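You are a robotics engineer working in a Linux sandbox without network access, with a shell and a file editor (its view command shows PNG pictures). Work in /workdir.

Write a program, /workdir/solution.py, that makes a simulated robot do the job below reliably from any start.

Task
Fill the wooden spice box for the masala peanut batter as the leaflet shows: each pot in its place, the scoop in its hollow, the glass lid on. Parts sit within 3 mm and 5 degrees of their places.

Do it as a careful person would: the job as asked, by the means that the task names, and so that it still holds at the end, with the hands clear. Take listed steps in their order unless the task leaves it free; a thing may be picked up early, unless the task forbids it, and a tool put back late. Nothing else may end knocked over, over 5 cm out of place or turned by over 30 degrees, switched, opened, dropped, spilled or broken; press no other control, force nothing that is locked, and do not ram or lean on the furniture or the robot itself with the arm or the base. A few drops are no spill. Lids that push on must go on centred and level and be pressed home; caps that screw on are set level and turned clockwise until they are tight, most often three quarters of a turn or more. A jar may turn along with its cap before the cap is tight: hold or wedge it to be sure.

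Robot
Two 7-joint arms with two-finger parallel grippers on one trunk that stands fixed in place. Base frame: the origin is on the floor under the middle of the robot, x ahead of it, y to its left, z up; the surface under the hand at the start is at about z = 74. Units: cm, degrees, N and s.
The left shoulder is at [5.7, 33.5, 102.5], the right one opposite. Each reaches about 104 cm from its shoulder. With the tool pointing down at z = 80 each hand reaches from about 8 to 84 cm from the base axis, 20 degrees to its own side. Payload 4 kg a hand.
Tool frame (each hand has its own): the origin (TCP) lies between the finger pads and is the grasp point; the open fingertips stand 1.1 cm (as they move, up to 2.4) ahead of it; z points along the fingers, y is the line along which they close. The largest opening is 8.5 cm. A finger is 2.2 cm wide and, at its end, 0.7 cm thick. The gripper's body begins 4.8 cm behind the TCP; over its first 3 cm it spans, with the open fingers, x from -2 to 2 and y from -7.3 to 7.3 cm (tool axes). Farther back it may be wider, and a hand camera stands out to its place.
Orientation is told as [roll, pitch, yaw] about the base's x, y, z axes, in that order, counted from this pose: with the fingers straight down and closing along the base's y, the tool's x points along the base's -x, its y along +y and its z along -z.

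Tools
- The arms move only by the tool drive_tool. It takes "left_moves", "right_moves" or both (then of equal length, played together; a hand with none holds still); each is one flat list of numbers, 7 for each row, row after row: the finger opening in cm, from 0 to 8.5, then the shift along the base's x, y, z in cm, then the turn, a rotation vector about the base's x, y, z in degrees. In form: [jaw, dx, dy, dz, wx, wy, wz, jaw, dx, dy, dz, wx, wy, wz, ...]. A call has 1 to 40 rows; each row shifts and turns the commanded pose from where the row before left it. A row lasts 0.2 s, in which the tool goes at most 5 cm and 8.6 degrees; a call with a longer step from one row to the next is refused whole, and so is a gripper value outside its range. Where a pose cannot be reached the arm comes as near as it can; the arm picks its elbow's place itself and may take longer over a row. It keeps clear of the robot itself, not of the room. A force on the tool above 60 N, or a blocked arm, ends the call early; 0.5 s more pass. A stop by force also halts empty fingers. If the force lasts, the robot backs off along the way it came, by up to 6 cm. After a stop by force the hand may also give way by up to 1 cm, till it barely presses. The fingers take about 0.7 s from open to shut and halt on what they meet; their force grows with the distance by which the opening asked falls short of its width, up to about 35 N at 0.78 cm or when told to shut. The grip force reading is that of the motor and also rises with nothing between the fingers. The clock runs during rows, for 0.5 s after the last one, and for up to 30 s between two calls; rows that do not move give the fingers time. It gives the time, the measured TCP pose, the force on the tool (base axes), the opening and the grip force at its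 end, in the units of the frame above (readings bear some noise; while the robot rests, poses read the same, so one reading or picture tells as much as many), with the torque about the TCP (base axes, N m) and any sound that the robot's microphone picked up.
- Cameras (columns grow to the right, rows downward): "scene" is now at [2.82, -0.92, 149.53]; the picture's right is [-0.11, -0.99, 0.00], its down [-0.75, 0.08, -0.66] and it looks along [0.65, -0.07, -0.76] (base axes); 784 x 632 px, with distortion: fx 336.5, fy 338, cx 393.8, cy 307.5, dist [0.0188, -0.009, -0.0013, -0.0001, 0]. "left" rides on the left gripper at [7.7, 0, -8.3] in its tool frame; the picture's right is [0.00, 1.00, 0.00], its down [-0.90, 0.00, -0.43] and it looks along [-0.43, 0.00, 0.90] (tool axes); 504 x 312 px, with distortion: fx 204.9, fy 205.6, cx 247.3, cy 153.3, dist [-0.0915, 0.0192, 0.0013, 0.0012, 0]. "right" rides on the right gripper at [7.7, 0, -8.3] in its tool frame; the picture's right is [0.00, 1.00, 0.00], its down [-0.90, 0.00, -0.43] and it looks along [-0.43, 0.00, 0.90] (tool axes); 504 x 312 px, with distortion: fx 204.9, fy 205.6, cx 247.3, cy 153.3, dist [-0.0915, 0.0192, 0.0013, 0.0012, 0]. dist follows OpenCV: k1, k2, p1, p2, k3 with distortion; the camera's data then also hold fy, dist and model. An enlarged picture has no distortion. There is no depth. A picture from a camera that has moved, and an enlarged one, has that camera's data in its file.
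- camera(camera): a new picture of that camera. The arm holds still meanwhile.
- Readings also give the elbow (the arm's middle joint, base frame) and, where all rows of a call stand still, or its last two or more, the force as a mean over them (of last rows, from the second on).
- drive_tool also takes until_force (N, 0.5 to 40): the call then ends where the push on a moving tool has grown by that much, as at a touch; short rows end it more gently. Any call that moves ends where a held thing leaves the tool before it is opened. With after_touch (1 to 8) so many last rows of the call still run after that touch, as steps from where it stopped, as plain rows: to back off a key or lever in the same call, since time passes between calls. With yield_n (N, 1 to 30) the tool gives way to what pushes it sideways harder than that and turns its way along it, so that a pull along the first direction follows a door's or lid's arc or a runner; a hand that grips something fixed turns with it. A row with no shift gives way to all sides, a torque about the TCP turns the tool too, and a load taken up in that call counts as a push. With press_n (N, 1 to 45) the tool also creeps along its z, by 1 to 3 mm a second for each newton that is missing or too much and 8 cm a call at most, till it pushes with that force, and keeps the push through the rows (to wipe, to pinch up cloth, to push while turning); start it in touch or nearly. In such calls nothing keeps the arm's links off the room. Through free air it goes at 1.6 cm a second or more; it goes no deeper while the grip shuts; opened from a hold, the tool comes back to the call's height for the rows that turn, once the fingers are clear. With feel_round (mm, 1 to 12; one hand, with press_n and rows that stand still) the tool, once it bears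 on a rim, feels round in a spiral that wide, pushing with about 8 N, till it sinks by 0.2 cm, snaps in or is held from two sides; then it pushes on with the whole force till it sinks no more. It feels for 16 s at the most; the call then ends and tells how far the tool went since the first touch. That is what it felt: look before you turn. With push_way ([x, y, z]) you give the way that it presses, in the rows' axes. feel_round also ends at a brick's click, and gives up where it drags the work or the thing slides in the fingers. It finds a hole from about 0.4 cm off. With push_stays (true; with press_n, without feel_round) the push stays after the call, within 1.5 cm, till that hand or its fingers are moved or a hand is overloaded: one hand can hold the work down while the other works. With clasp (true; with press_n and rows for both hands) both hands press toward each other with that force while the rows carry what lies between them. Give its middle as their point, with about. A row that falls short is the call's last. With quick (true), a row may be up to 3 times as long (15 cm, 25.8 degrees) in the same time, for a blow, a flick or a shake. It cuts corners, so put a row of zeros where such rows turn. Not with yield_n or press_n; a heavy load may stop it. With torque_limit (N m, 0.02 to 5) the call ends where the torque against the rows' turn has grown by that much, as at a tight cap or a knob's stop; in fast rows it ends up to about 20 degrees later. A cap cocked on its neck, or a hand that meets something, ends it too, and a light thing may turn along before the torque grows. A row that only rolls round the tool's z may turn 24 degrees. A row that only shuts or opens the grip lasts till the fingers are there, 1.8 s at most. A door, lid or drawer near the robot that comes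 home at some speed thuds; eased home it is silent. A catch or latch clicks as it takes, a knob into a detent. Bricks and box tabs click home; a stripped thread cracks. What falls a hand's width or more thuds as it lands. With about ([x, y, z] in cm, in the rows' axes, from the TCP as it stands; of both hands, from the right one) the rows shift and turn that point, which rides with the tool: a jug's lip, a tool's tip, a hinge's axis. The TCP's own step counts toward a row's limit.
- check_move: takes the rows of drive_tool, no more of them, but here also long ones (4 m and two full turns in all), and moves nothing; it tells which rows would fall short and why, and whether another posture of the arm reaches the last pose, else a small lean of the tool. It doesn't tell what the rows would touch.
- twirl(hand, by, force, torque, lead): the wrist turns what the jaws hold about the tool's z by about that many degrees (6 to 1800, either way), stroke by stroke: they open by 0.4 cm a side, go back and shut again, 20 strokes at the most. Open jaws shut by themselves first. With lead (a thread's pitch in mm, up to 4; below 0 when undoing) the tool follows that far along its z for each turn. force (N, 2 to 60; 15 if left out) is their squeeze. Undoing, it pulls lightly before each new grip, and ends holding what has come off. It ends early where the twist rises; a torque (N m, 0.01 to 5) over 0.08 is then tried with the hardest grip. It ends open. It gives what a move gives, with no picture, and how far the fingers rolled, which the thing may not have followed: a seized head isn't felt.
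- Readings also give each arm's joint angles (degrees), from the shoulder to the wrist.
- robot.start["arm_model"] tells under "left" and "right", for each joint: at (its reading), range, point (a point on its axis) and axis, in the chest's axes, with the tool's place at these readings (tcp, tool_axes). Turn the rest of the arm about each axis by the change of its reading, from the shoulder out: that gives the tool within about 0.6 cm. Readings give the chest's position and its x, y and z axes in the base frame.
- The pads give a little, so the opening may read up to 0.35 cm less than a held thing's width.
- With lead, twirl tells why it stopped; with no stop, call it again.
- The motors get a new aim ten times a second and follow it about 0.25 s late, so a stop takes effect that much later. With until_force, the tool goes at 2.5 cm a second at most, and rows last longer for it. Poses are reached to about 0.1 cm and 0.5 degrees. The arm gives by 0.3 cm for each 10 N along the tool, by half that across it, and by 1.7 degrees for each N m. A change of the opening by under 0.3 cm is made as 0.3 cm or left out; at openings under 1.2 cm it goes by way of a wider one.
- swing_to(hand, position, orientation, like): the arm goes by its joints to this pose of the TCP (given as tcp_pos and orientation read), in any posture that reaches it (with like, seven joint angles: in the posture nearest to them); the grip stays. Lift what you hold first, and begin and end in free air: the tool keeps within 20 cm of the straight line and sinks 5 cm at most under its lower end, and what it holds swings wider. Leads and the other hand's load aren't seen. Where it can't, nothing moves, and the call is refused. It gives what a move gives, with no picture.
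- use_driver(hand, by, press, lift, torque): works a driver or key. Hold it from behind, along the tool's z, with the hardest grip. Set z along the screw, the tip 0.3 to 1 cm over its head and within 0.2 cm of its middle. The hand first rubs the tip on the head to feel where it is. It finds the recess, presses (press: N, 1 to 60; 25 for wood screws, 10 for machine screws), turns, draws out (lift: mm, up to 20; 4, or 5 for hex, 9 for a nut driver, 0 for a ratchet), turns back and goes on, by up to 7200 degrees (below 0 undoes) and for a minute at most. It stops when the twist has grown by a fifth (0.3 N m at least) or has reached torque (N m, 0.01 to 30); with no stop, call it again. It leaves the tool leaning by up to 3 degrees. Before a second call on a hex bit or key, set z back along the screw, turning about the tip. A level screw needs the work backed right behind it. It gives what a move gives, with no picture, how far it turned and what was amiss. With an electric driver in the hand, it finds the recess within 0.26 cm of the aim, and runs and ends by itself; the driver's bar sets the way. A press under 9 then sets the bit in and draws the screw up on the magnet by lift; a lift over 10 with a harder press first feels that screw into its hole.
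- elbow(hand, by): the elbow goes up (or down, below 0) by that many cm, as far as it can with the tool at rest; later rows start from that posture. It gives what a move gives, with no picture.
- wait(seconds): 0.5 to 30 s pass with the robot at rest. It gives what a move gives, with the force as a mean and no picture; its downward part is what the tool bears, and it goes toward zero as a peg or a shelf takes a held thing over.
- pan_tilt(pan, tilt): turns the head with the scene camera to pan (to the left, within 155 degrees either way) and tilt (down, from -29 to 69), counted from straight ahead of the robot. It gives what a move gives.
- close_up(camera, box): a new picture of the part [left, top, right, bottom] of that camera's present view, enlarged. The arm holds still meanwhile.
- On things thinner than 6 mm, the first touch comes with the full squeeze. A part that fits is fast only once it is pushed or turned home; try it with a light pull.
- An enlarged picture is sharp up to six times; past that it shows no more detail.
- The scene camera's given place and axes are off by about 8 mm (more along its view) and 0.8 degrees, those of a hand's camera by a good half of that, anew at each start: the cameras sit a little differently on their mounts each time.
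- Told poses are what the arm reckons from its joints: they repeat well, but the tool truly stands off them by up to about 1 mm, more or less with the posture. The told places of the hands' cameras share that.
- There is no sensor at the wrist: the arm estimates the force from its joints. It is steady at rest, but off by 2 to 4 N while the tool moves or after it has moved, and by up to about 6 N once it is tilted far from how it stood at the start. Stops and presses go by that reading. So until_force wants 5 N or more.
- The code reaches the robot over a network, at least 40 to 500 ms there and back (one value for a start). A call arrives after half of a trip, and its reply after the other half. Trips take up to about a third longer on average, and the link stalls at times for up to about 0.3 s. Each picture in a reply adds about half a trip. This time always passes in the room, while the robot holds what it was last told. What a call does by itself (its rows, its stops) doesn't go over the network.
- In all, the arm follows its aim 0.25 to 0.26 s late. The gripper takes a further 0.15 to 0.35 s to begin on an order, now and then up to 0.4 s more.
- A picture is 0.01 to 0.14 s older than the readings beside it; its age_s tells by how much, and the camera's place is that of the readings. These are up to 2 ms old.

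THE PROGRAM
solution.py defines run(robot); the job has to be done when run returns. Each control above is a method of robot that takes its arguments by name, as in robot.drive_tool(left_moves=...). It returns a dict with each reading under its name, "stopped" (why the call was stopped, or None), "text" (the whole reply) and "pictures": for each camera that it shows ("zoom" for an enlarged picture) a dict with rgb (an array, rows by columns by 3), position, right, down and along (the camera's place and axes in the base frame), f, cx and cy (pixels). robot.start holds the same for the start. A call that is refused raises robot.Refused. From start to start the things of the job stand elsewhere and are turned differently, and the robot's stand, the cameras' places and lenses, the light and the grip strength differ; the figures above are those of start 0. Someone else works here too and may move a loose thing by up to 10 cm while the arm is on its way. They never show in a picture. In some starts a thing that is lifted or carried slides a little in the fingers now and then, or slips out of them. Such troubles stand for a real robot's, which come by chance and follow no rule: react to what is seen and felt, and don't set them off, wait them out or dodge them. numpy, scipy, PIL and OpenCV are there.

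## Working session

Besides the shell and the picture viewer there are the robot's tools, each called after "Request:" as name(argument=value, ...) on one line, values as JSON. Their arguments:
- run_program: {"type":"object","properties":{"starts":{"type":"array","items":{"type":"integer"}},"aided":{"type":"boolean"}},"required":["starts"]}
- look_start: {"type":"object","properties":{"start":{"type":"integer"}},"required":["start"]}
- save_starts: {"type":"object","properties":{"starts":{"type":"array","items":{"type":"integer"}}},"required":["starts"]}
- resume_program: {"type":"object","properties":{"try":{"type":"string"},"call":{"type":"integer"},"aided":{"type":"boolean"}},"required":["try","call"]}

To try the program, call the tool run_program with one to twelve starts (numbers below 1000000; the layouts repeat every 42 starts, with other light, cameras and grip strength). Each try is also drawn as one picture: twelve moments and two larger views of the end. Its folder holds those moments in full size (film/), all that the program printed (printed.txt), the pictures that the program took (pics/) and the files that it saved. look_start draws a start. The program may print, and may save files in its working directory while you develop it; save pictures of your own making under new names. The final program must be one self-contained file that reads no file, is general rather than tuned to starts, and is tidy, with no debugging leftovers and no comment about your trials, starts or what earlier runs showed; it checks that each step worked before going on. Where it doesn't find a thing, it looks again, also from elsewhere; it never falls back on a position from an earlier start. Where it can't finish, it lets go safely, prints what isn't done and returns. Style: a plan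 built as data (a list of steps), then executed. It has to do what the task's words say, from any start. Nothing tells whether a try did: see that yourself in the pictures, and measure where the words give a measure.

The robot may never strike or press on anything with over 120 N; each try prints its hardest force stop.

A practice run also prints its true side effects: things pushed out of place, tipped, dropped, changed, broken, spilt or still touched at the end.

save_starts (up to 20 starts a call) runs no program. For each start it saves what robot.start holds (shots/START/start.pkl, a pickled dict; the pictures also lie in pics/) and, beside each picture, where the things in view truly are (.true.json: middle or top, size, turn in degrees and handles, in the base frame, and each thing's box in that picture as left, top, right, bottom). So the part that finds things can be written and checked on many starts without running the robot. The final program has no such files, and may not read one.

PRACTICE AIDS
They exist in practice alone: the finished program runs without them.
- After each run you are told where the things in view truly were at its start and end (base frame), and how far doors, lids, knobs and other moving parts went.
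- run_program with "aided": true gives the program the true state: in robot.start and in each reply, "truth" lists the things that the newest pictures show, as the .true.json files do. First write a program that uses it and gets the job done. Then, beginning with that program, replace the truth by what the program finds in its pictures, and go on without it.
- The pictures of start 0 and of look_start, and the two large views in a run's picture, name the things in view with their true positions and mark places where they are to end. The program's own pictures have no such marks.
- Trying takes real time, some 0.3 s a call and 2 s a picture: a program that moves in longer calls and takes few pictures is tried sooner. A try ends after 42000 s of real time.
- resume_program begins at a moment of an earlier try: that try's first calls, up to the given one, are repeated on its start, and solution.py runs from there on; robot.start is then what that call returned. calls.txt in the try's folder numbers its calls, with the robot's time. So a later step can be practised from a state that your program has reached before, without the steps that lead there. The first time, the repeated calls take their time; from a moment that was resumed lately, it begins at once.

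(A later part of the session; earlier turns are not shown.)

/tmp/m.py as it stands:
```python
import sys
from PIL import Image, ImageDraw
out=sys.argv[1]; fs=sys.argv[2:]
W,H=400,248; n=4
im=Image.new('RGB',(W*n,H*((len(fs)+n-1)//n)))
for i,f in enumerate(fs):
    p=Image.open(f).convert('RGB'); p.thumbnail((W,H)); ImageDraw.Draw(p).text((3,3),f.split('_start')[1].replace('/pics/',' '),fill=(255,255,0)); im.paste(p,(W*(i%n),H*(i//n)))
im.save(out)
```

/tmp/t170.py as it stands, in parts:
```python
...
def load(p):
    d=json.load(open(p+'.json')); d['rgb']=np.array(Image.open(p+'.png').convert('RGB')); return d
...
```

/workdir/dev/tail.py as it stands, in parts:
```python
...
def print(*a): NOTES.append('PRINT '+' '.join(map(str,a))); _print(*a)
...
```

View /tmp/m3.png

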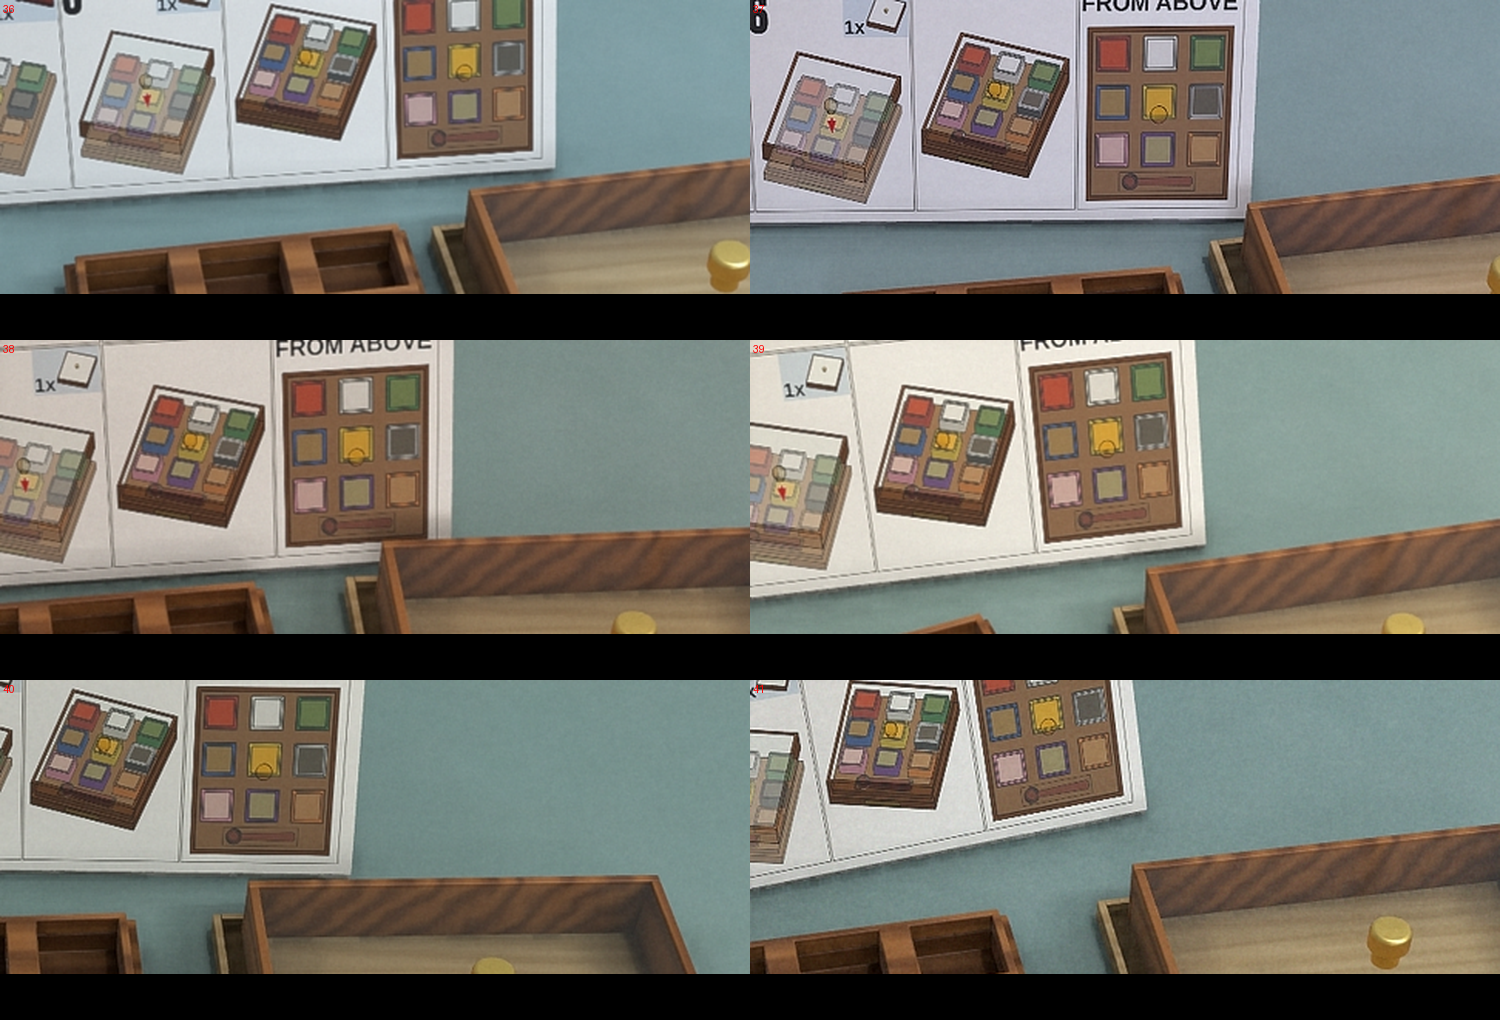

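```bash
cat > /tmp/c2.py <<'E'
import numpy as np
# box x,y,yaw | 9 pots x,y,yaw | scoop | lid  (copied from the true end states; all heights were 77.1 / 77.4 / 79.2)
D={254:"72.1 -18.5 -89 80.6 -11.4 -179 80.7 -18.2 -179 80.9 -25.0 1 73.8 -11.5 -179 73.9 -18.4 -88 74.1 -25.2 1 67.0 -11.7 91 67.0 -18.6 -89 67.3 -25.3 1 62.6 -18.6 -88 72.2 -18.4 -89",
267:"71.7 -12.5 -90 80.4 -5.7 -90 80.3 -12.5 179 80.4 -19.4 90 73.6 -5.7 90 73.6 -12.6 180 73.6 -19.4 90 66.8 -5.7 0 66.7 -12.4 90 66.7 -19.4 0 62.1 -12.4 -90 71.7 -12.5 90",
280:"73.3 -9.0 -87 81.6 -1.6 -87 81.9 -8.4 -87 82.3 -15.2 -177 74.8 -2.1 94 75.1 -8.8 4 75.6 -15.6 3 68.0 -2.5 -87 68.3 -9.3 -177 68.8 -16.0 3 63.9 -9.5 -86 73.4 -9.0 -86",
288:"72.9 -14.4 -91 81.7 -7.8 179 81.5 -14.6 178 81.5 -21.4 179 74.9 -7.7 -1 74.7 -14.4 179 74.6 -21.3 -1 68.1 -7.5 179 67.9 -14.3 179 67.8 -21.2 -1 63.2 -14.3 -91 72.9 -14.5 89",
299:"73.2 -17.1 -88 81.5 -10.1 -88 81.9 -16.8 92 82.1 -23.7 2 74.8 -10.3 92 75.0 -17.1 -178 75.3 -23.8 -88 68.0 -10.6 2 68.3 -17.3 92 68.4 -24.1 2 63.7 -17.4 -88 73.3 -17.2 -88",
312:"72.5 -19.3 -92 81.3 -12.8 178 81.2 -19.6 -92 80.9 -26.4 178 74.6 -12.7 -2 74.3 -19.4 -92 74.2 -26.2 -2 67.8 -12.4 88 67.5 -19.1 -92 67.3 -25.9 -2 63.0 -19.0 -92 72.6 -19.3 88",
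325:"72.5 -11.6 -86 80.6 -4.2 -86 81.0 -11.0 94 81.5 -17.7 -176 73.8 -4.7 94 74.3 -11.5 4 74.8 -18.2 94 67.0 -5.3 4 67.5 -12.0 4 68.1 -18.7 -86 63.0 -12.4 -86 72.4 -11.6 -86",
333:"71.7 -6.1 -80 79.1 2.1 -80 80.3 -4.5 -170 81.4 -11.2 -170 72.4 1.0 -170 73.5 -5.7 10 74.6 -12.4 99 65.7 -0.2 -80 66.9 -6.9 -80 67.9 -13.7 -79 62.2 -7.6 -80 71.8 -6.0 -80",
345:"71.7 -17.5 -90 80.4 -10.7 0 80.3 -17.5 0 80.4 -24.2 -90 73.5 -10.7 0 73.5 -17.5 0 73.6 -24.3 90 66.7 -10.7 -90 66.8 -17.4 -180 66.7 -24.2 -90 62.1 -17.5 -90 71.7 -17.5 90",
358:"72.9 -15.9 -93 82.0 -9.6 -93 81.5 -16.3 -3 81.2 -23.2 -3 75.2 -9.3 87 74.8 -16.1 -93 74.4 -22.8 -93 68.3 -8.9 177 68.0 -15.6 -93 67.5 -22.4 -3 63.4 -15.3 -93 72.9 -15.9 87",
367:"72.5 -11.6 -86 80.6 -4.2 -86 81.0 -11.0 94 81.6 -17.7 -176 73.9 -4.7 94 74.3 -11.5 4 74.7 -18.3 94 67.1 -5.2 4 67.6 -12.0 4 68.1 -18.8 -85 63.0 -12.4 -86 72.6 -11.7 -86",
376:"72.3 2.1 -88 80.7 9.2 2 80.8 2.4 2 81.2 -4.3 -178 73.9 8.9 92 74.1 2.1 92 74.3 -4.7 -88 67.1 8.7 92 67.3 1.9 2 67.6 -4.9 -88 62.8 1.8 -88 72.3 2.1 92"}
W=np.array([[1.8+6.8*(1-i//3),6.8*(1-i%3)] for i in range(9)]+[[-9.6,0],[0,0]]); S=np.array([90]*9+[360,180])
for k,v in D.items():
    a=np.array(v.split(),float).reshape(-1,3); t=np.radians(a[0,2]+90); R=np.array([[np.cos(t),-np.sin(t)],[np.sin(t),np.cos(t)]])
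    print(k,np.linalg.norm(a[1:,:2]-a[0,:2]-W@R.T,axis=1).max().round(2),np.abs((a[1:,2]-a[0,2]+S/2)%S-S/2).max())
E
python /tmp/c2.py; cd /workdir/runs; fs=$(ls 031_start333/pics/*.png | tail -42 | head -32); python /tmp/m.py /tmp/m1.png $fs; grep -n "def persist" -A32 ../solution.py; grep -n "^def run" -A30 ../solution.py
```

```text
254 0.17 1.0
267 0.14 1.0
280 0.19 1.0
288 0.13 1.0
299 0.14 0.0
312 0.15 0.0
325 0.15 0.0
333 0.17 1.0
345 0.14 0.0
358 0.18 0.0
367 0.15 1.0
376 0.12 0.0
1667:    def persist(self, label, action, times):
1668-        """Try something until it has worked; says whether it has."""
1669-        self.failed = []
1670-        for _ in range(times):
1671-            try:
1672-                action()
1673-                return True
1674-            except Exception as trouble:
1675-                print(f"{label}: {trouble}")
1676-        return False
1677-
1678-
1679-def run(robot):
1680-    job, left = Job(robot), list(PLAN)
1681-    if job.persist("survey", job.table.survey, 3):
1682-        while left and job.persist(left[0].name, partial(job.attempt, left[0]), 8):
1683-            left.pop(0)
1684-    job.persist("letting go", job.let_go, 3)
1685-    job.persist("drawing back", job.table.clear_for, 3)
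1686-    print("Not done: " + ", ".join(step.name for step in left) if left else "The spice box is filled and shut.")
1679:def run(robot):
1680-    job, left = Job(robot), list(PLAN)
1681-    if job.persist("survey", job.table.survey, 3):
1682-        while left and job.persist(left[0].name, partial(job.attempt, left[0]), 8):
1683-            left.pop(0)
1684-    job.persist("letting go", job.let_go, 3)
1685-    job.persist("drawing back", job.table.clear_for, 3)
1686-    print("Not done: " + ", ".join(step.name for step in left) if left else "The spice box is filled and shut.")
```

View /tmp/m1.png

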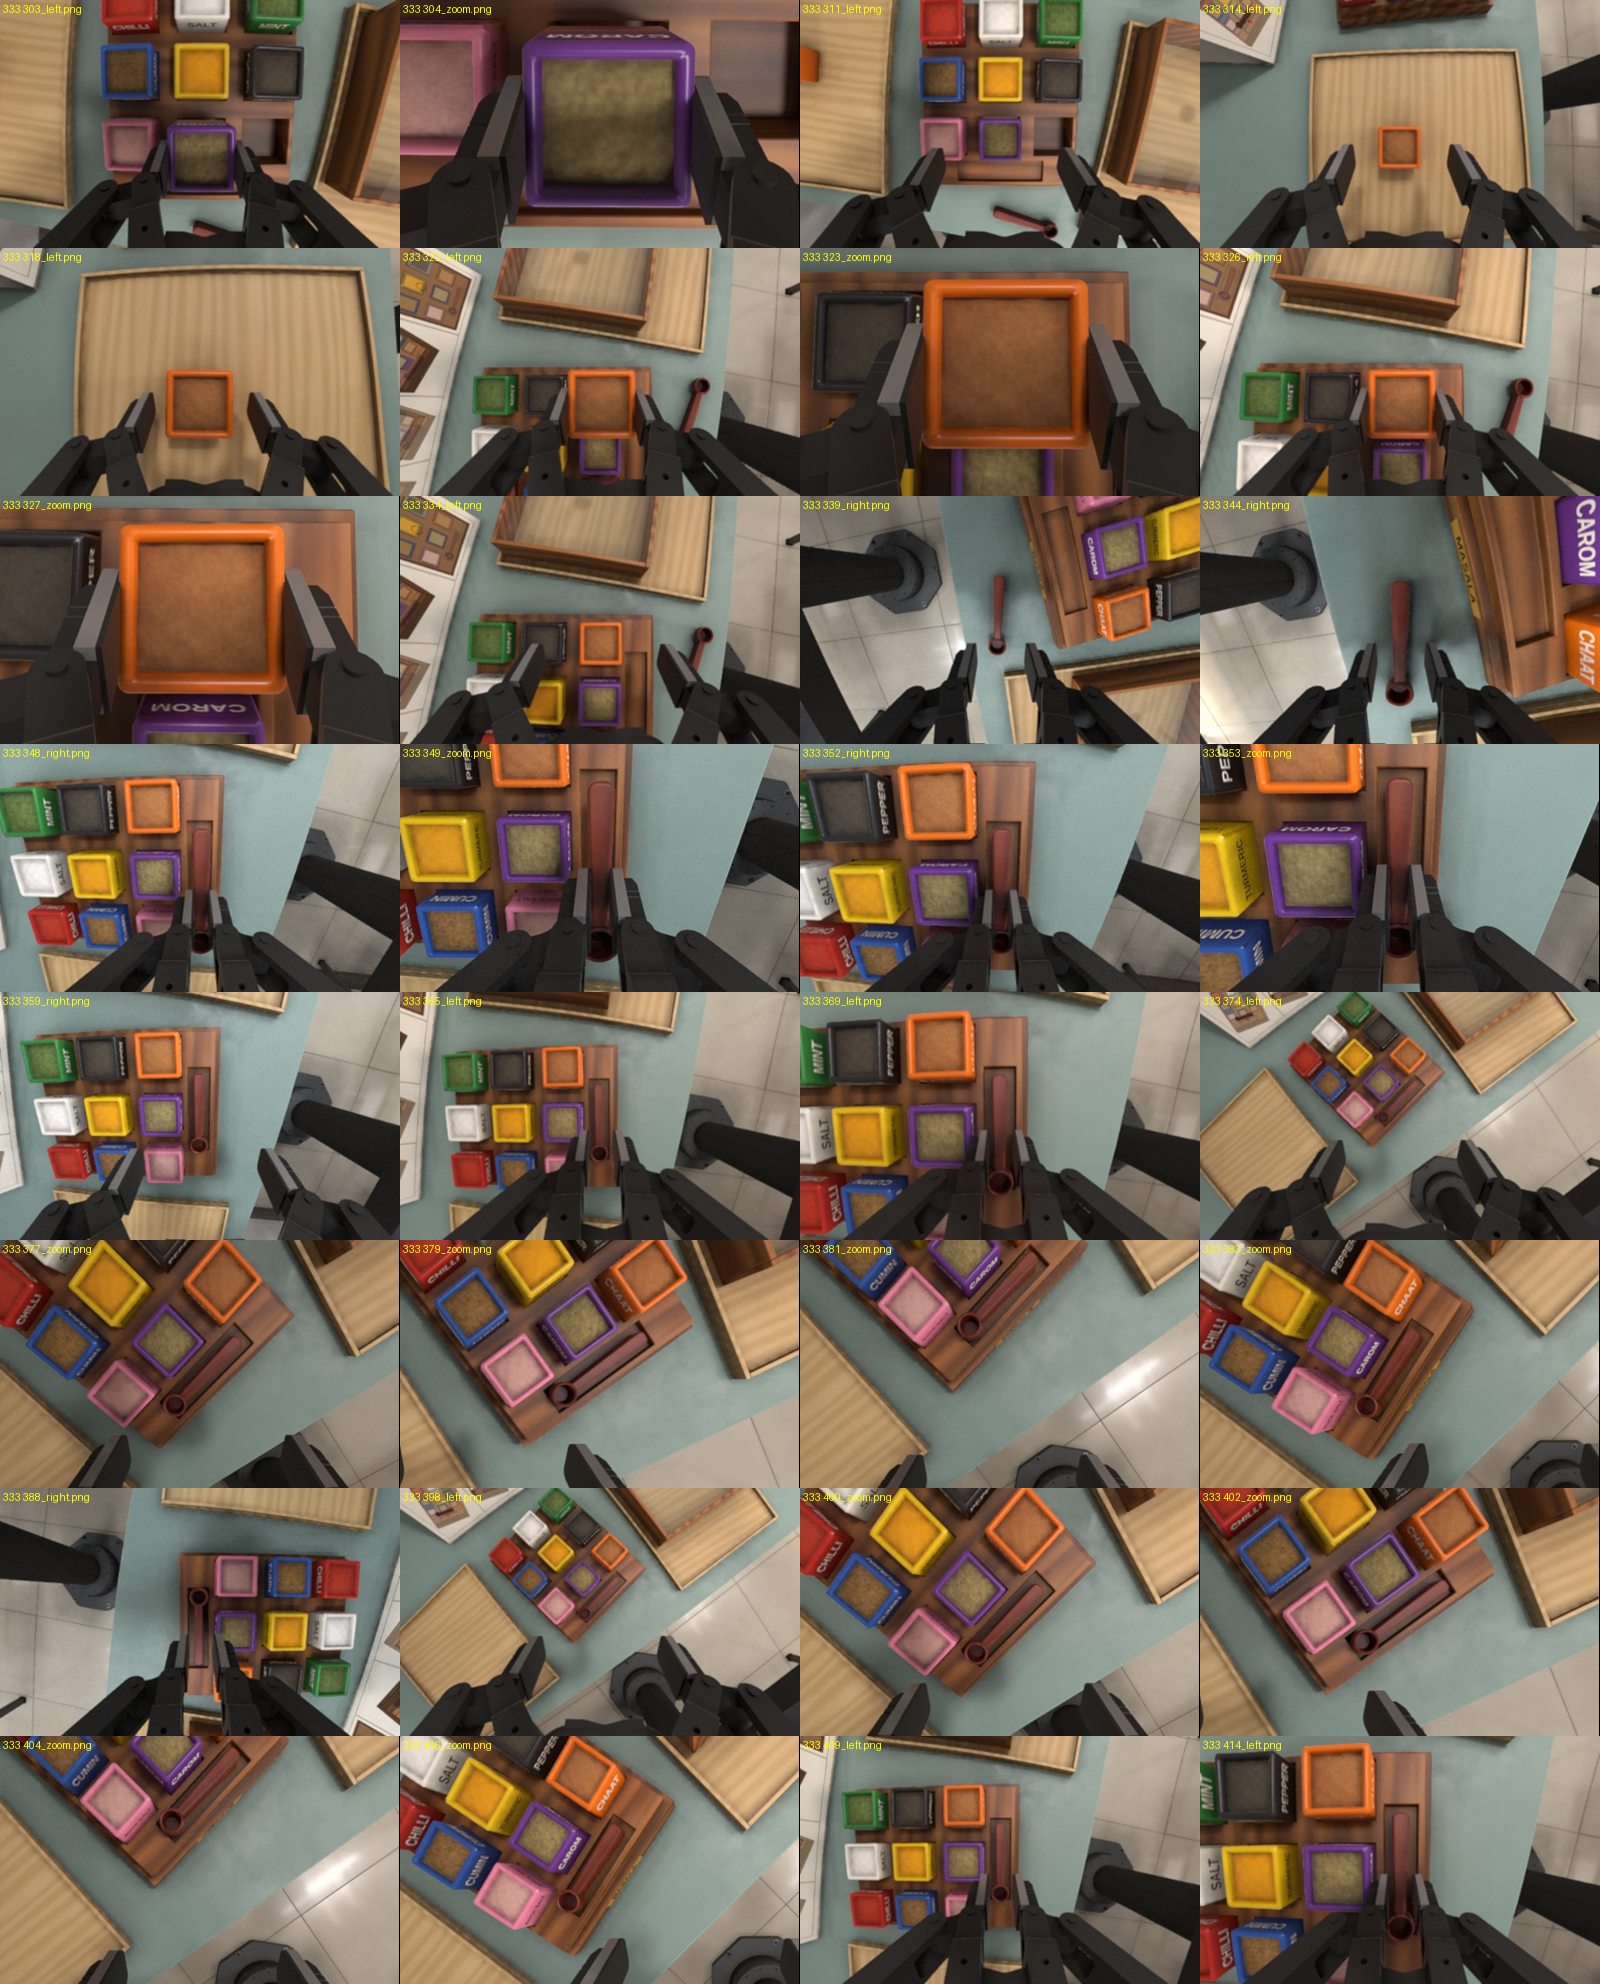

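```bash
cd /workdir; grep -n "camera" runs/031_start333/calls.txt | awk '{print $1,$2}' | tail -16 | tr '\n' ';'; echo; sed -n 295,325p runs/031_start333/calls.txt | tr '\n' ';'; echo; grep -n "def track_box" -A16 solution.py; grep -n "def examine" -A28 solution.py; grep -n "def insert" -B32 -A48 solution.py; grep -c "" /dev/null; grep -l "does not look seated" runs/0[12]*/printed.txt runs/03*/printed.txt | while read f; do echo $f $(grep "does not look" $f | tr '\n' ' '); done
```

```text
318:318 518.5;323:323 530.9;327:327 537.5;332:332 545.9;345:345 571.6;354:354 591.7;365:365 609.2;369:369 616.1;373:373 620.7;377:377 624.9;384:384 634.8;389:389 644.5;393:393 650.0;397:397 657.5;400:400 661.9;406:406 672.0;
295 479.9 s drive_tool;296 482.8 s swing_to;297 482.9 s check_move;298 487.3 s drive_tool;299 487.4 s camera;300 488.9 s check_move;301 489.9 s drive_tool;302 494.2 s drive_tool;303 494.3 s camera;304 496.3 s drive_tool;305 498.4 s drive_tool;306 504.2 s drive_tool;307 504.3 s camera;308 504.5 s close_up;309 505.8 s drive_tool;310 508.4 s drive_tool;311 508.5 s camera;312 508.6 s close_up;313 510.0 s drive_tool;314 512.2 s drive_tool;315 513.8 s drive_tool;316 516.0 s drive_tool;317 518.4 s drive_tool;318 518.5 s camera;319 523.0 s drive_tool;320 526.3 s swing_to;321 526.4 s check_move;322 530.8 s drive_tool;323 530.9 s camera;324 532.1 s check_move;325 533.1 s drive_tool;
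1307:    def track_box(self, view, cover):
1308-        """Follow the box in a picture in which the given blocks cover some of it."""
1309-        near, far = (fit([view], self.outline("box"), self.box, (by, by, 0.1, 0.1, 0.1, 3 * by), reaches, cover)
1310-                     for by, reaches in ((0.3, (0.4, 0.25, 0.12)), (2, (1.6, 1.0, 0.6, 0.4, 0.25, 0.12))))
1311-        found = far if far.count > 1.2 * near.count + 3 else near
1312-        if found.support < 0.28:
1313-            del self.loose["box"]
1314-            raise Trouble("the box is not where it was")
1315-        if found.count >= 15:
1316-            self.loose["box"] = levelled(found.pose)
1317-
1318-    def calibrate(self, arm):
1319-        """Find how the hand camera sits on its mount from three pictures of the box."""
1320-        self.clear_for(arm)
1321-        views = []
1322-        for turn, tilt in ((-55, 35), (0, 25), (55, 35)):
1323-            arm.move(arm.viewpoint(apply(self.box, (0, 0, BOX_TOP)), 27, turn, tilt)[1])
1267:    def examine(self, name):
1268-        """Measure a part from several sides with a hand camera, and forget the place if it isn't there."""
1269-        last, views = self.loose[name], []
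1270-        middle = np.array([*last[:2, 3], TABLE_Z + 4])
1271-        arm = min(self.arms, key=lambda one: one.viewpoint(middle, 30)[0])
1272-        self.clear_for(arm)
1273-        arm.jaw = 8.5
1274-        arm.move(arm.viewpoint(middle, 30)[1])
1275-        first = arm.look()
1276-        pose = locate_roughly(first, name, last, self.screens(name))
1277-        if pose is not None:
1278-            middle = np.array([*pose[:2, 3], TABLE_Z + 4])
1279-            distance, half = {"pot": (22, 5.5), "scoop": (22, 7.5), "lid": (30, 30)}[kind_of(name)]
1280-            for back, aside, tilt in ((0, 0, 10), (3, 11, 25), (10, 0, 25), (3, -11, 25)):
1281-                target = apply(upright(*middle, arm.bearing(middle)), (-back, aside, 0))
1282-                arm.move(arm.viewpoint(target, distance, tilt=tilt)[1])
1283-                views.append(arm.look(middle + CORNERS * (half, half, 2)))
1284-            pose = locate_fallen(views, name, pose, first.eye, self.screens(name))
1285-        if pose is None:
1286-            self.mistakes.append((name, self.loose.pop(name)))
1287-            raise Trouble(f"the {name} is not where it seemed to be")
1288-        self.note(name, pose)
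1289-
1290-    def note(self, name, pose):
1291-        """Keep a part's pose. One that is wedged between two ways of resting counts as in the one easier to take."""
1292-        def cost(lie):
1293-            rest, effort = pose @ inverse(lie), 20
1294-            for rolls, extra in ((SQUARE, 0), (ASKEW, 4)) if lean_of(rest) < 65 else ():
1295-                found = grasps(self.arms, name, rest, upright(60, 0, LOOSE_Z), self.blocks(name), rolls)
1452-        if not self.grasp.arm.grips(KINDS[kind_of(self.grasp.name)].width):
1453-            raise Trouble("it slipped out of the fingers")
1454-
1455-    def held_pose(self):
1456-        return self.grasp.arm.pose @ inverse(self.grasp.hold)
1457-
1458-    def measure_hold(self, view):
1459-        """See how the part sits in the fingers now."""
1460-        arm, name, hold, guess = self.grasp.arm, self.grasp.name, self.grasp.hold, self.held_pose()
1461-        kind, outline = kind_of(name), partial(held_outline, name)
1462-        if kind != "lid":
1463-            half = (3.4, 3.4, 2.5) if kind == "pot" else (6.5, 2.5, 1)
1464-            view = arm.look(apply(guess, (CORNERS + (0, 0, 1)) * half))
1465-        fits = [fit([view], outline, arm.pose @ slide @ inverse(hold), np.multiply(KINDS[kind].play, 3),
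1466-                    (0.6, 0.4, 0.25, 0.12)) for slide in KINDS[kind].slides]
1467-        rough = max(fits, key=lambda one: one.support + 0.05 * (one is fits[0])).pose
1468-        turned = turn_between(rough, guess) > 6
1469-        start = rough if turned else frame(((rough - guess) @ hold)[:3, 3]) @ guess
1470-        found = fit([view], outline, start, KINDS[kind].play, (0.2, 0.12))
1471-        if found.support < 0.3:
1472-            raise Trouble("it can't be made out in the fingers")
1473-        self.grasp = self.grasp._replace(hold=inverse(found.pose) @ arm.pose)
1474-        if turned:
1475-            raise Trouble("it has turned in the fingers")
1476-
1477-    def align(self):
1478-        """Measure the held part and the box with the same camera."""
1479-        self.check_grip()
1480-        view = self.grasp.arm.look()
1481-        self.measure_hold(view)
1482-        self.table.track_box(view, part_blocks(self.grasp.name, self.held_pose()))
1483-
1484:    def insert(self, step):
1485-        """Bring the held part over its place and lower it until it is home; if it catches, try a little aside."""
1486-        arm, depth = self.grasp.arm, KINDS[step.kind].depth
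1487-        place = seat(step) @ upright(yaw=self.grasp.turn)
1488-        low, high = depth + 0.7, CARRY_Z - (self.table.box @ place)[2, 3]
1489-
1490-        def tool(height, aside=(0, 0)):
1491-            return self.table.box @ place @ upright(*aside, height) @ self.grasp.hold
1492-
1493-        def short():
1494-            return arm.pose[2, 3] - tool(0)[2, 3]
1495-
1496-        arm.move(tool(high), stride=3.0)
1497-        self.align()
1498-        arm.move(tool(high))
1499-        if arm.feel(tool(low)) and short() > low + 0.5:
1500-            raise Trouble("something is in the way over its place")
1501-        for aside in ((0, 0), (-0.18, 0), (0.18, 0), (0, 0.18), (0, -0.18)):
1502-            self.align()
1503-            arm.move(tool(low, aside))
1504-            for _ in range(3):
1505-                if not arm.feel(tool(-0.6, aside), stride=0.25) or short() < 0.3:
1506-                    break
1507-            self.check_grip()
1508-            if short() < max(0.5, depth / 3):
1509-                return
1510-            arm.move(raised(arm.aim, low - short()))
1511-        raise Trouble("it does not go home")
1512-
1513-    def release(self):
1514-        arm, kind = self.grasp.arm, KINDS[kind_of(self.grasp.name)]
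1515-        arm.set_jaw(kind.width + 0.7)
1516-        arm.rise(arm.pose[2, 3] + kind.hover)
1517-        self.grasp = None
1518-
1519-    def set_down(self, place):
1520-        """Stand the held part at a free place."""
1521-        arm, hold = self.grasp.arm, self.grasp.hold
1522-        arm.rise((carried(self.held_pose()) @ hold)[2, 3])
1523-        arm.move(carried(place) @ hold, stride=3.0)
1524-        arm.feel(raised(place @ hold, -0.8))
1525-        if self.held_pose()[2, 3] > place[2, 3] + 1.5:
1526-            self.blocked.append(place)
1527-            raise Trouble("something is in the way where it was to be set down")
1528-        self.table.loose[self.grasp.name] = levelled(self.held_pose())
1529-        self.release()
1530-
1531-    def hand_over(self):
1532-        """Pass a toppled part to the other hand, which takes it by its top; says whether there was a way."""
0
runs/012_start43/printed.txt yellow: it does not look seated
runs/014_start46/printed.txt scoop: it does not look seated
runs/014_start51/printed.txt scoop: it does not look seated
runs/020_start58/printed.txt yellow: it does not look seated
runs/024_start76/printed.txt scoop: it does not look seated
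runs/031_start333/printed.txt scoop: it does not look seated
```

```bash
cd /workdir; cat > solution.py <<'E'
def run(robot):
    r=robot.camera(camera="right")
    for t in r.get("truth",[]): print(t)
E
for r in 014_start46 014_start51 024_start76 020_start58; do echo == $r; grep -B4 "does not look seated" runs/$r/notes.txt | cut -c1-150; done; python - <<'E'
import pickle
for r in ('014_start46','014_start51','024_start76'):
    L=pickle.load(open(f'/workdir/runs/{r}/log.pkl','rb'))
    for e in L:
        if e['name']=='scoop' and e['tag'].startswith('is_home'): print(r,e['call'],{k:(e['truth'][k]['centre'],e['truth'][k]['yaw'],e['truth'][k]['tilt']) for k in('box','scoop') if k in e['truth']})
E
```

```text
== 014_start46
877 PIC 262 left scoop is_home
      fit outline track_box<is_home [73.18, -6.1, 73.99, 0.04, -0.12, 1.12] d[0.01, 0.04, -0.01, 0.04, -0.12, 0.14] 0.79 100
      fit outline track_box<is_home [73.18, -6.1, 73.99, 0.04, -0.12, 1.12] d[0.01, 0.04, -0.01, 0.04, -0.12, 0.14] 0.79 100
      merit scoop 1.79 [63.62, -6.57, 76.59, -0.0, -0.0, -89.42]
PRINT scoop: it does not look seated
== 014_start51
835 PIC 250 left scoop is_home
      fit outline track_box<is_home [71.69, -17.39, 73.97, 0.0, 0.05, -0.25] d[-0.03, 0.02, -0.02, 0.0, 0.05, 0.03] 0.75 88
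      fit outline track_box<is_home [71.69, -17.39, 73.97, 0.01, 0.05, -0.25] d[-0.03, 0.02, -0.02, 0.0, 0.05, 0.03] 0.75 89
      merit scoop 1.60 [62.03, -17.94, 76.57, -0.0, -0.0, -90.35]
PRINT scoop: it does not look seated
== 024_start76
267 PIC 90 left scoop is_home
      fit outline track_box<is_home [71.2, 2.51, 74.03, 0.09, -0.02, -2.71] d[0.08, 0.01, 0.06, 0.09, -0.02, -0.1] 0.80 130
      fit outline track_box<is_home [71.2, 2.51, 74.03, 0.08, -0.02, -2.71] d[0.08, 0.01, 0.06, 0.09, -0.02, -0.1] 0.80 130
      merit scoop 1.62 [61.64, 2.69, 76.63, 0.0, -0.0, -93.3]
PRINT scoop: it does not look seated
== 020_start58
167 PIC 60 right yellow is_home
      fit outline track_box<is_home [71.33, -7.57, 74.04, -0.09, -0.04, -4.93] d[-0.0, -0.01, 0.01, -0.09, -0.04, 0.11] 0.90 112
      fit outline track_box<is_home [71.33, -7.57, 74.04, -0.09, -0.04, -4.93] d[-0.0, -0.01, 0.01, -0.09, -0.04, 0.12] 0.90 112
      merit yellow 1.76 [72.8, -7.6, 73.77, 0.0, -0.0, -5.2]
PRINT yellow: it does not look seated
014_start46 877 {'box': ([73.2, -6.2, 75.6], -89.0, 0), 'scoop': ([63.7, -6.4, 77.4], -90.0, 179)}
014_start46 900 {'box': ([73.2, -6.2, 75.6], -89.0, 0), 'scoop': ([63.7, -6.2, 77.4], -89.0, 179)}
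014_start51 835 {'box': ([71.7, -17.4, 75.6], -90.0, 0), 'scoop': ([62.1, -17.8, 77.4], -91.0, 179)}
014_start51 859 {'box': ([71.7, -17.4, 75.6], -90.0, 0), 'scoop': ([62.2, -17.5, 77.4], -90.0, 179)}
024_start76 267 {'box': ([71.1, 2.6, 75.6], -93.0, 0), 'scoop': ([61.6, 3.1, 77.4], -93.0, 0)}
024_start76 290 {'box': ([71.1, 2.6, 75.6], -93.0, 0), 'scoop': ([61.6, 3.0, 77.4], -93.0, 0)}
```

Request:
resume_program(try="031_start333", call=318, aided=true)

```text
start 333: the program ran to its end; ended at 519 s after 1 calls; force stops 0; side effects: none; picture: runs/032_start333/film.png
truly, at the start (base frame, cm): wooden spice box middle [71.7, -6.1, 75.6], turned -80.0 degrees; red chilli pot middle [61.7, 32.7, 77.3], turned 3.0 degrees; white salt pot middle [52.8, -0.6, 76.5], turned 164.0 degrees; green mint pot middle [57.7, -27.6, 77.3], turned -89.0 degrees; blue cumin pot middle [78.6, 31.5, 77.3], turned -141.0 degrees; yellow turmeric pot middle [61.8, -57.5, 76.5], turned -1.0 degrees; black pepper pot middle [68.1, 16.1, 77.3], turned -153.0 degrees; pink rock salt pot middle [57.7, -36.0, 77.3], turned -88.0 degrees; purple carom pot middle [79.4, 17.7, 77.3], turned -93.0 degrees; orange chaat pot middle [71.7, 24.4, 77.3], turned -87.0 degrees; wooden scoop middle [54.0, -13.2, 74.8], turned 80.0 degrees; glass lid middle [74.1, -36.0, 78.0], turned 0.0 degrees; spice tray middle [68.8, 24.1, 74.7], turned -85.0 degrees; lid tray middle [69.7, -36.0, 74.7], turned -90.0 degrees
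truly, at the end (base frame, cm): wooden spice box middle [71.7, -6.1, 75.6], turned -80.0 degrees; red chilli pot middle [79.1, 2.1, 77.1], turned -80.0 degrees; white salt pot middle [80.3, -4.5, 77.1], turned -170.0 degrees; green mint pot middle [81.4, -11.2, 77.1], turned -170.0 degrees; blue cumin pot middle [72.4, 1.0, 77.1], turned -170.0 degrees; yellow turmeric pot middle [73.5, -5.7, 77.1], turned 10.0 degrees; black pepper pot middle [74.6, -12.4, 77.1], turned 99.0 degrees; pink rock salt pot middle [65.7, -0.2, 77.1], turned -80.0 degrees; purple carom pot middle [66.9, -6.9, 77.1], turned -80.0 degrees; orange chaat pot middle [67.9, -13.7, 77.1], turned -79.0 degrees; wooden scoop middle [62.3, -7.3, 77.4], turned -80.0 degrees; glass lid middle [74.1, -36.0, 78.0], turned 0.0 degrees; lid tray middle [69.7, -36.0, 74.7], turned -90.0 degrees; spice tray middle [68.8, 24.1, 74.7], turned -85.0 degrees; spice box leaflet middle [101.6, -8.7, 87.3], turned -92.0 degrees
{'name': 'wooden spice box', 'centre': [71.7, -6.1, 75.6], 'size': [21.0, 24.6, 3.2], 'yaw': -80.0, 'tilt': 0, 'foot_top_z': [74.0, 77.2]}
{'name': 'red chilli pot', 'centre': [79.1, 2.1, 77.1], 'size': [4.8, 4.8, 5.0], 'yaw': -80.0, 'tilt': 0, 'foot_top_z': [74.6, 79.6]}
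{'name': 'white salt pot', 'centre': [80.3, -4.5, 77.1], 'size': [4.8, 4.8, 5.0], 'yaw': -170.0, 'tilt': 0, 'foot_top_z': [74.6, 79.6]}
{'name': 'green mint pot', 'centre': [81.4, -11.2, 77.1], 'size': [4.8, 4.8, 5.0], 'yaw': -170.0, 'tilt': 0, 'foot_top_z': [74.6, 79.6]}
{'name': 'blue cumin pot', 'centre': [72.4, 1.0, 77.1], 'size': [4.8, 4.8, 5.0], 'yaw': -170.0, 'tilt': 0, 'foot_top_z': [74.6, 79.6]}
{'name': 'yellow turmeric pot', 'centre': [73.5, -5.7, 77.1], 'size': [4.8, 4.8, 5.0], 'yaw': 10.0, 'tilt': 0, 'foot_top_z': [74.6, 79.6]}
{'name': 'black pepper pot', 'centre': [74.6, -12.4, 77.1], 'size': [4.8, 4.8, 5.0], 'yaw': 99.0, 'tilt': 0, 'foot_top_z': [74.6, 79.6]}
{'name': 'pink rock salt pot', 'centre': [65.7, -0.2, 77.1], 'size': [4.8, 4.8, 5.0], 'yaw': -80.0, 'tilt': 0, 'foot_top_z': [74.6, 79.6]}
{'name': 'purple carom pot', 'centre': [66.9, -6.9, 77.1], 'size': [4.8, 4.8, 5.0], 'yaw': -80.0, 'tilt': 0, 'foot_top_z': [74.6, 79.6]}
{'name': 'orange chaat pot', 'centre': [67.9, -13.7, 77.1], 'size': [4.8, 4.8, 5.0], 'yaw': -79.0, 'tilt': 0, 'foot_top_z': [74.6, 79.6]}
{'name': 'wooden scoop', 'centre': [62.3, -7.3, 77.4], 'size': [10.4, 2.4, 1.6], 'yaw': -80.0, 'tilt': 0, 'foot_top_z': [76.6, 78.2]}
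{'name': 'glass lid', 'centre': [74.1, -36.0, 78.0], 'size': [21.0, 24.6, 6.5], 'yaw': 0.0, 'tilt': 0, 'foot_top_z': [74.8, 81.3]}
{'name': 'lid tray', 'centre': [69.7, -36.0, 74.7], 'size': [28.0, 32.0, 1.4], 'yaw': -90.0, 'tilt': 0, 'foot_top_z': [74.0, 75.4]}
{'name': 'spice tray', 'centre': [68.8, 24.1, 74.7], 'size': [28.0, 32.0, 1.4], 'yaw': -85.0, 'tilt': 0, 'foot_top_z': [74.0, 75.4]}
{'name': 'spice box leaflet', 'centre': [101.6, -8.7, 87.3], 'size': [42.0, 19.3, 26.5], 'yaw': -92.0, 'tilt': 0, 'foot_top_z': [74.0, 100.5]}
```

```bash
cd /workdir; cp dev/final_v3.py solution.py; grep -n "HOLLOW" solution.py | head; grep -n "SCOOP_HALF" solution.py | head -3
```

```text
45:HOLLOW_MIDDLE, HOLLOW_HALF, HOLLOW_FLOOR = -9.6, (1.43, 5.63), 2.6
217:        return upright(HOLLOW_MIDDLE, 0, HOLLOW_FLOOR, -90)
419:BOX_RIMS = edges_of(rectangle((HOLLOW_MIDDLE, 0), HOLLOW_HALF, BOX_TOP, -1, "rim", 2.0) + [
1072:    "scoop": Kind(1.15, (3.8, 3.0, 2.2, 1.8), (0,), 8.5, -0.2, BOX_TOP - HOLLOW_FLOOR,
49:SCOOP_HALF, SCOOP_HEIGHT, BOWL_AT, BOWL_RADIUS = 5.25, 1.58, -4.02, 1.23
194:        return [block(pose, (-SCOOP_HALF, -BOWL_RADIUS, 0), (BOWL_AT + BOWL_RADIUS, BOWL_RADIUS, SCOOP_HEIGHT)),
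195:                block(pose, (BOWL_AT, -0.7, 0), (SCOOP_HALF, 0.7, SCOOP_HEIGHT))]
```

```bash
cd /workdir; cmp solution.py runs/031_start376/solution.py && cmp solution.py runs/030_start254/solution.py && echo identical; grep -nE "open\(|pickle|truth|np\.load|imwrite|\.save\(" solution.py; grep -niE "#.*(trial|start [0-9]|run [0-9]|debug|todo)" solution.py; sed -n 1,40p solution.py
```

```text
identical
"""Fill the spice box as its leaflet shows: nine pots row by row, the scoop, the lid.

The scene camera finds the things roughly. The hand cameras, calibrated on the box, then
measure each part before it is taken, in the hand before it is set down, and in its place.
Units are cm, degrees and N; a pose is a 4 x 4 matrix in the robot's base frame.
"""
import itertools
from collections import namedtuple
from copy import copy
from functools import partial

import cv2
import numpy as np
from scipy.ndimage import gaussian_filter1d, maximum_filter1d
from scipy.optimize import least_squares
from scipy.spatial.transform import Rotation

# ---------------------------------------------------------------- the plan

# stage is the leaflet's step; a cell is (row, column) with 1 = far or left, -1 = near or right.
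Step = namedtuple("Step", "stage kind name cell")
PLAN = [
    Step(2, "pot", "red", (1, 1)),
    Step(2, "pot", "white", (1, 0)),
    Step(2, "pot", "green", (1, -1)),
    Step(3, "pot", "blue", (0, 1)),
    Step(3, "pot", "yellow", (0, 0)),
    Step(3, "pot", "black", (0, -1)),
    Step(4, "pot", "pink", (-1, 1)),
    Step(4, "pot", "purple", (-1, 0)),
    Step(4, "pot", "orange", (-1, -1)),
    Step(5, "scoop", "scoop", None),
    Step(6, "lid", "lid", None),
]

# ---------------------------------------------------------------- the parts' sizes

# Every part's frame has its origin in the middle of its underside, with z up.
TABLE_Z = 74.0
TRAY_FLOOR, TRAY_RIM = 0.8, 1.4
```

View /workdir/runs/030_start280/film.png

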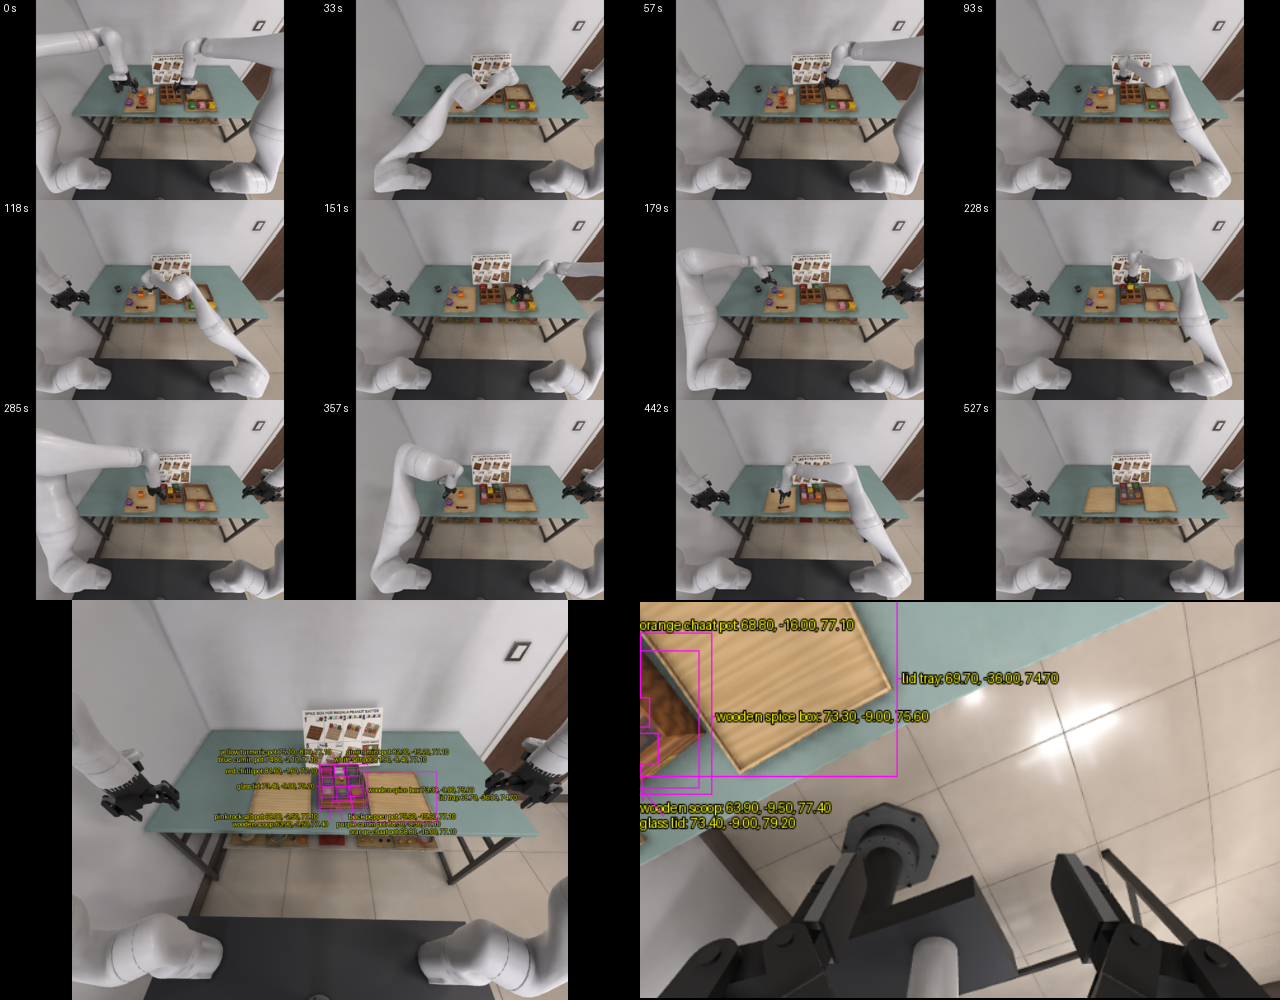

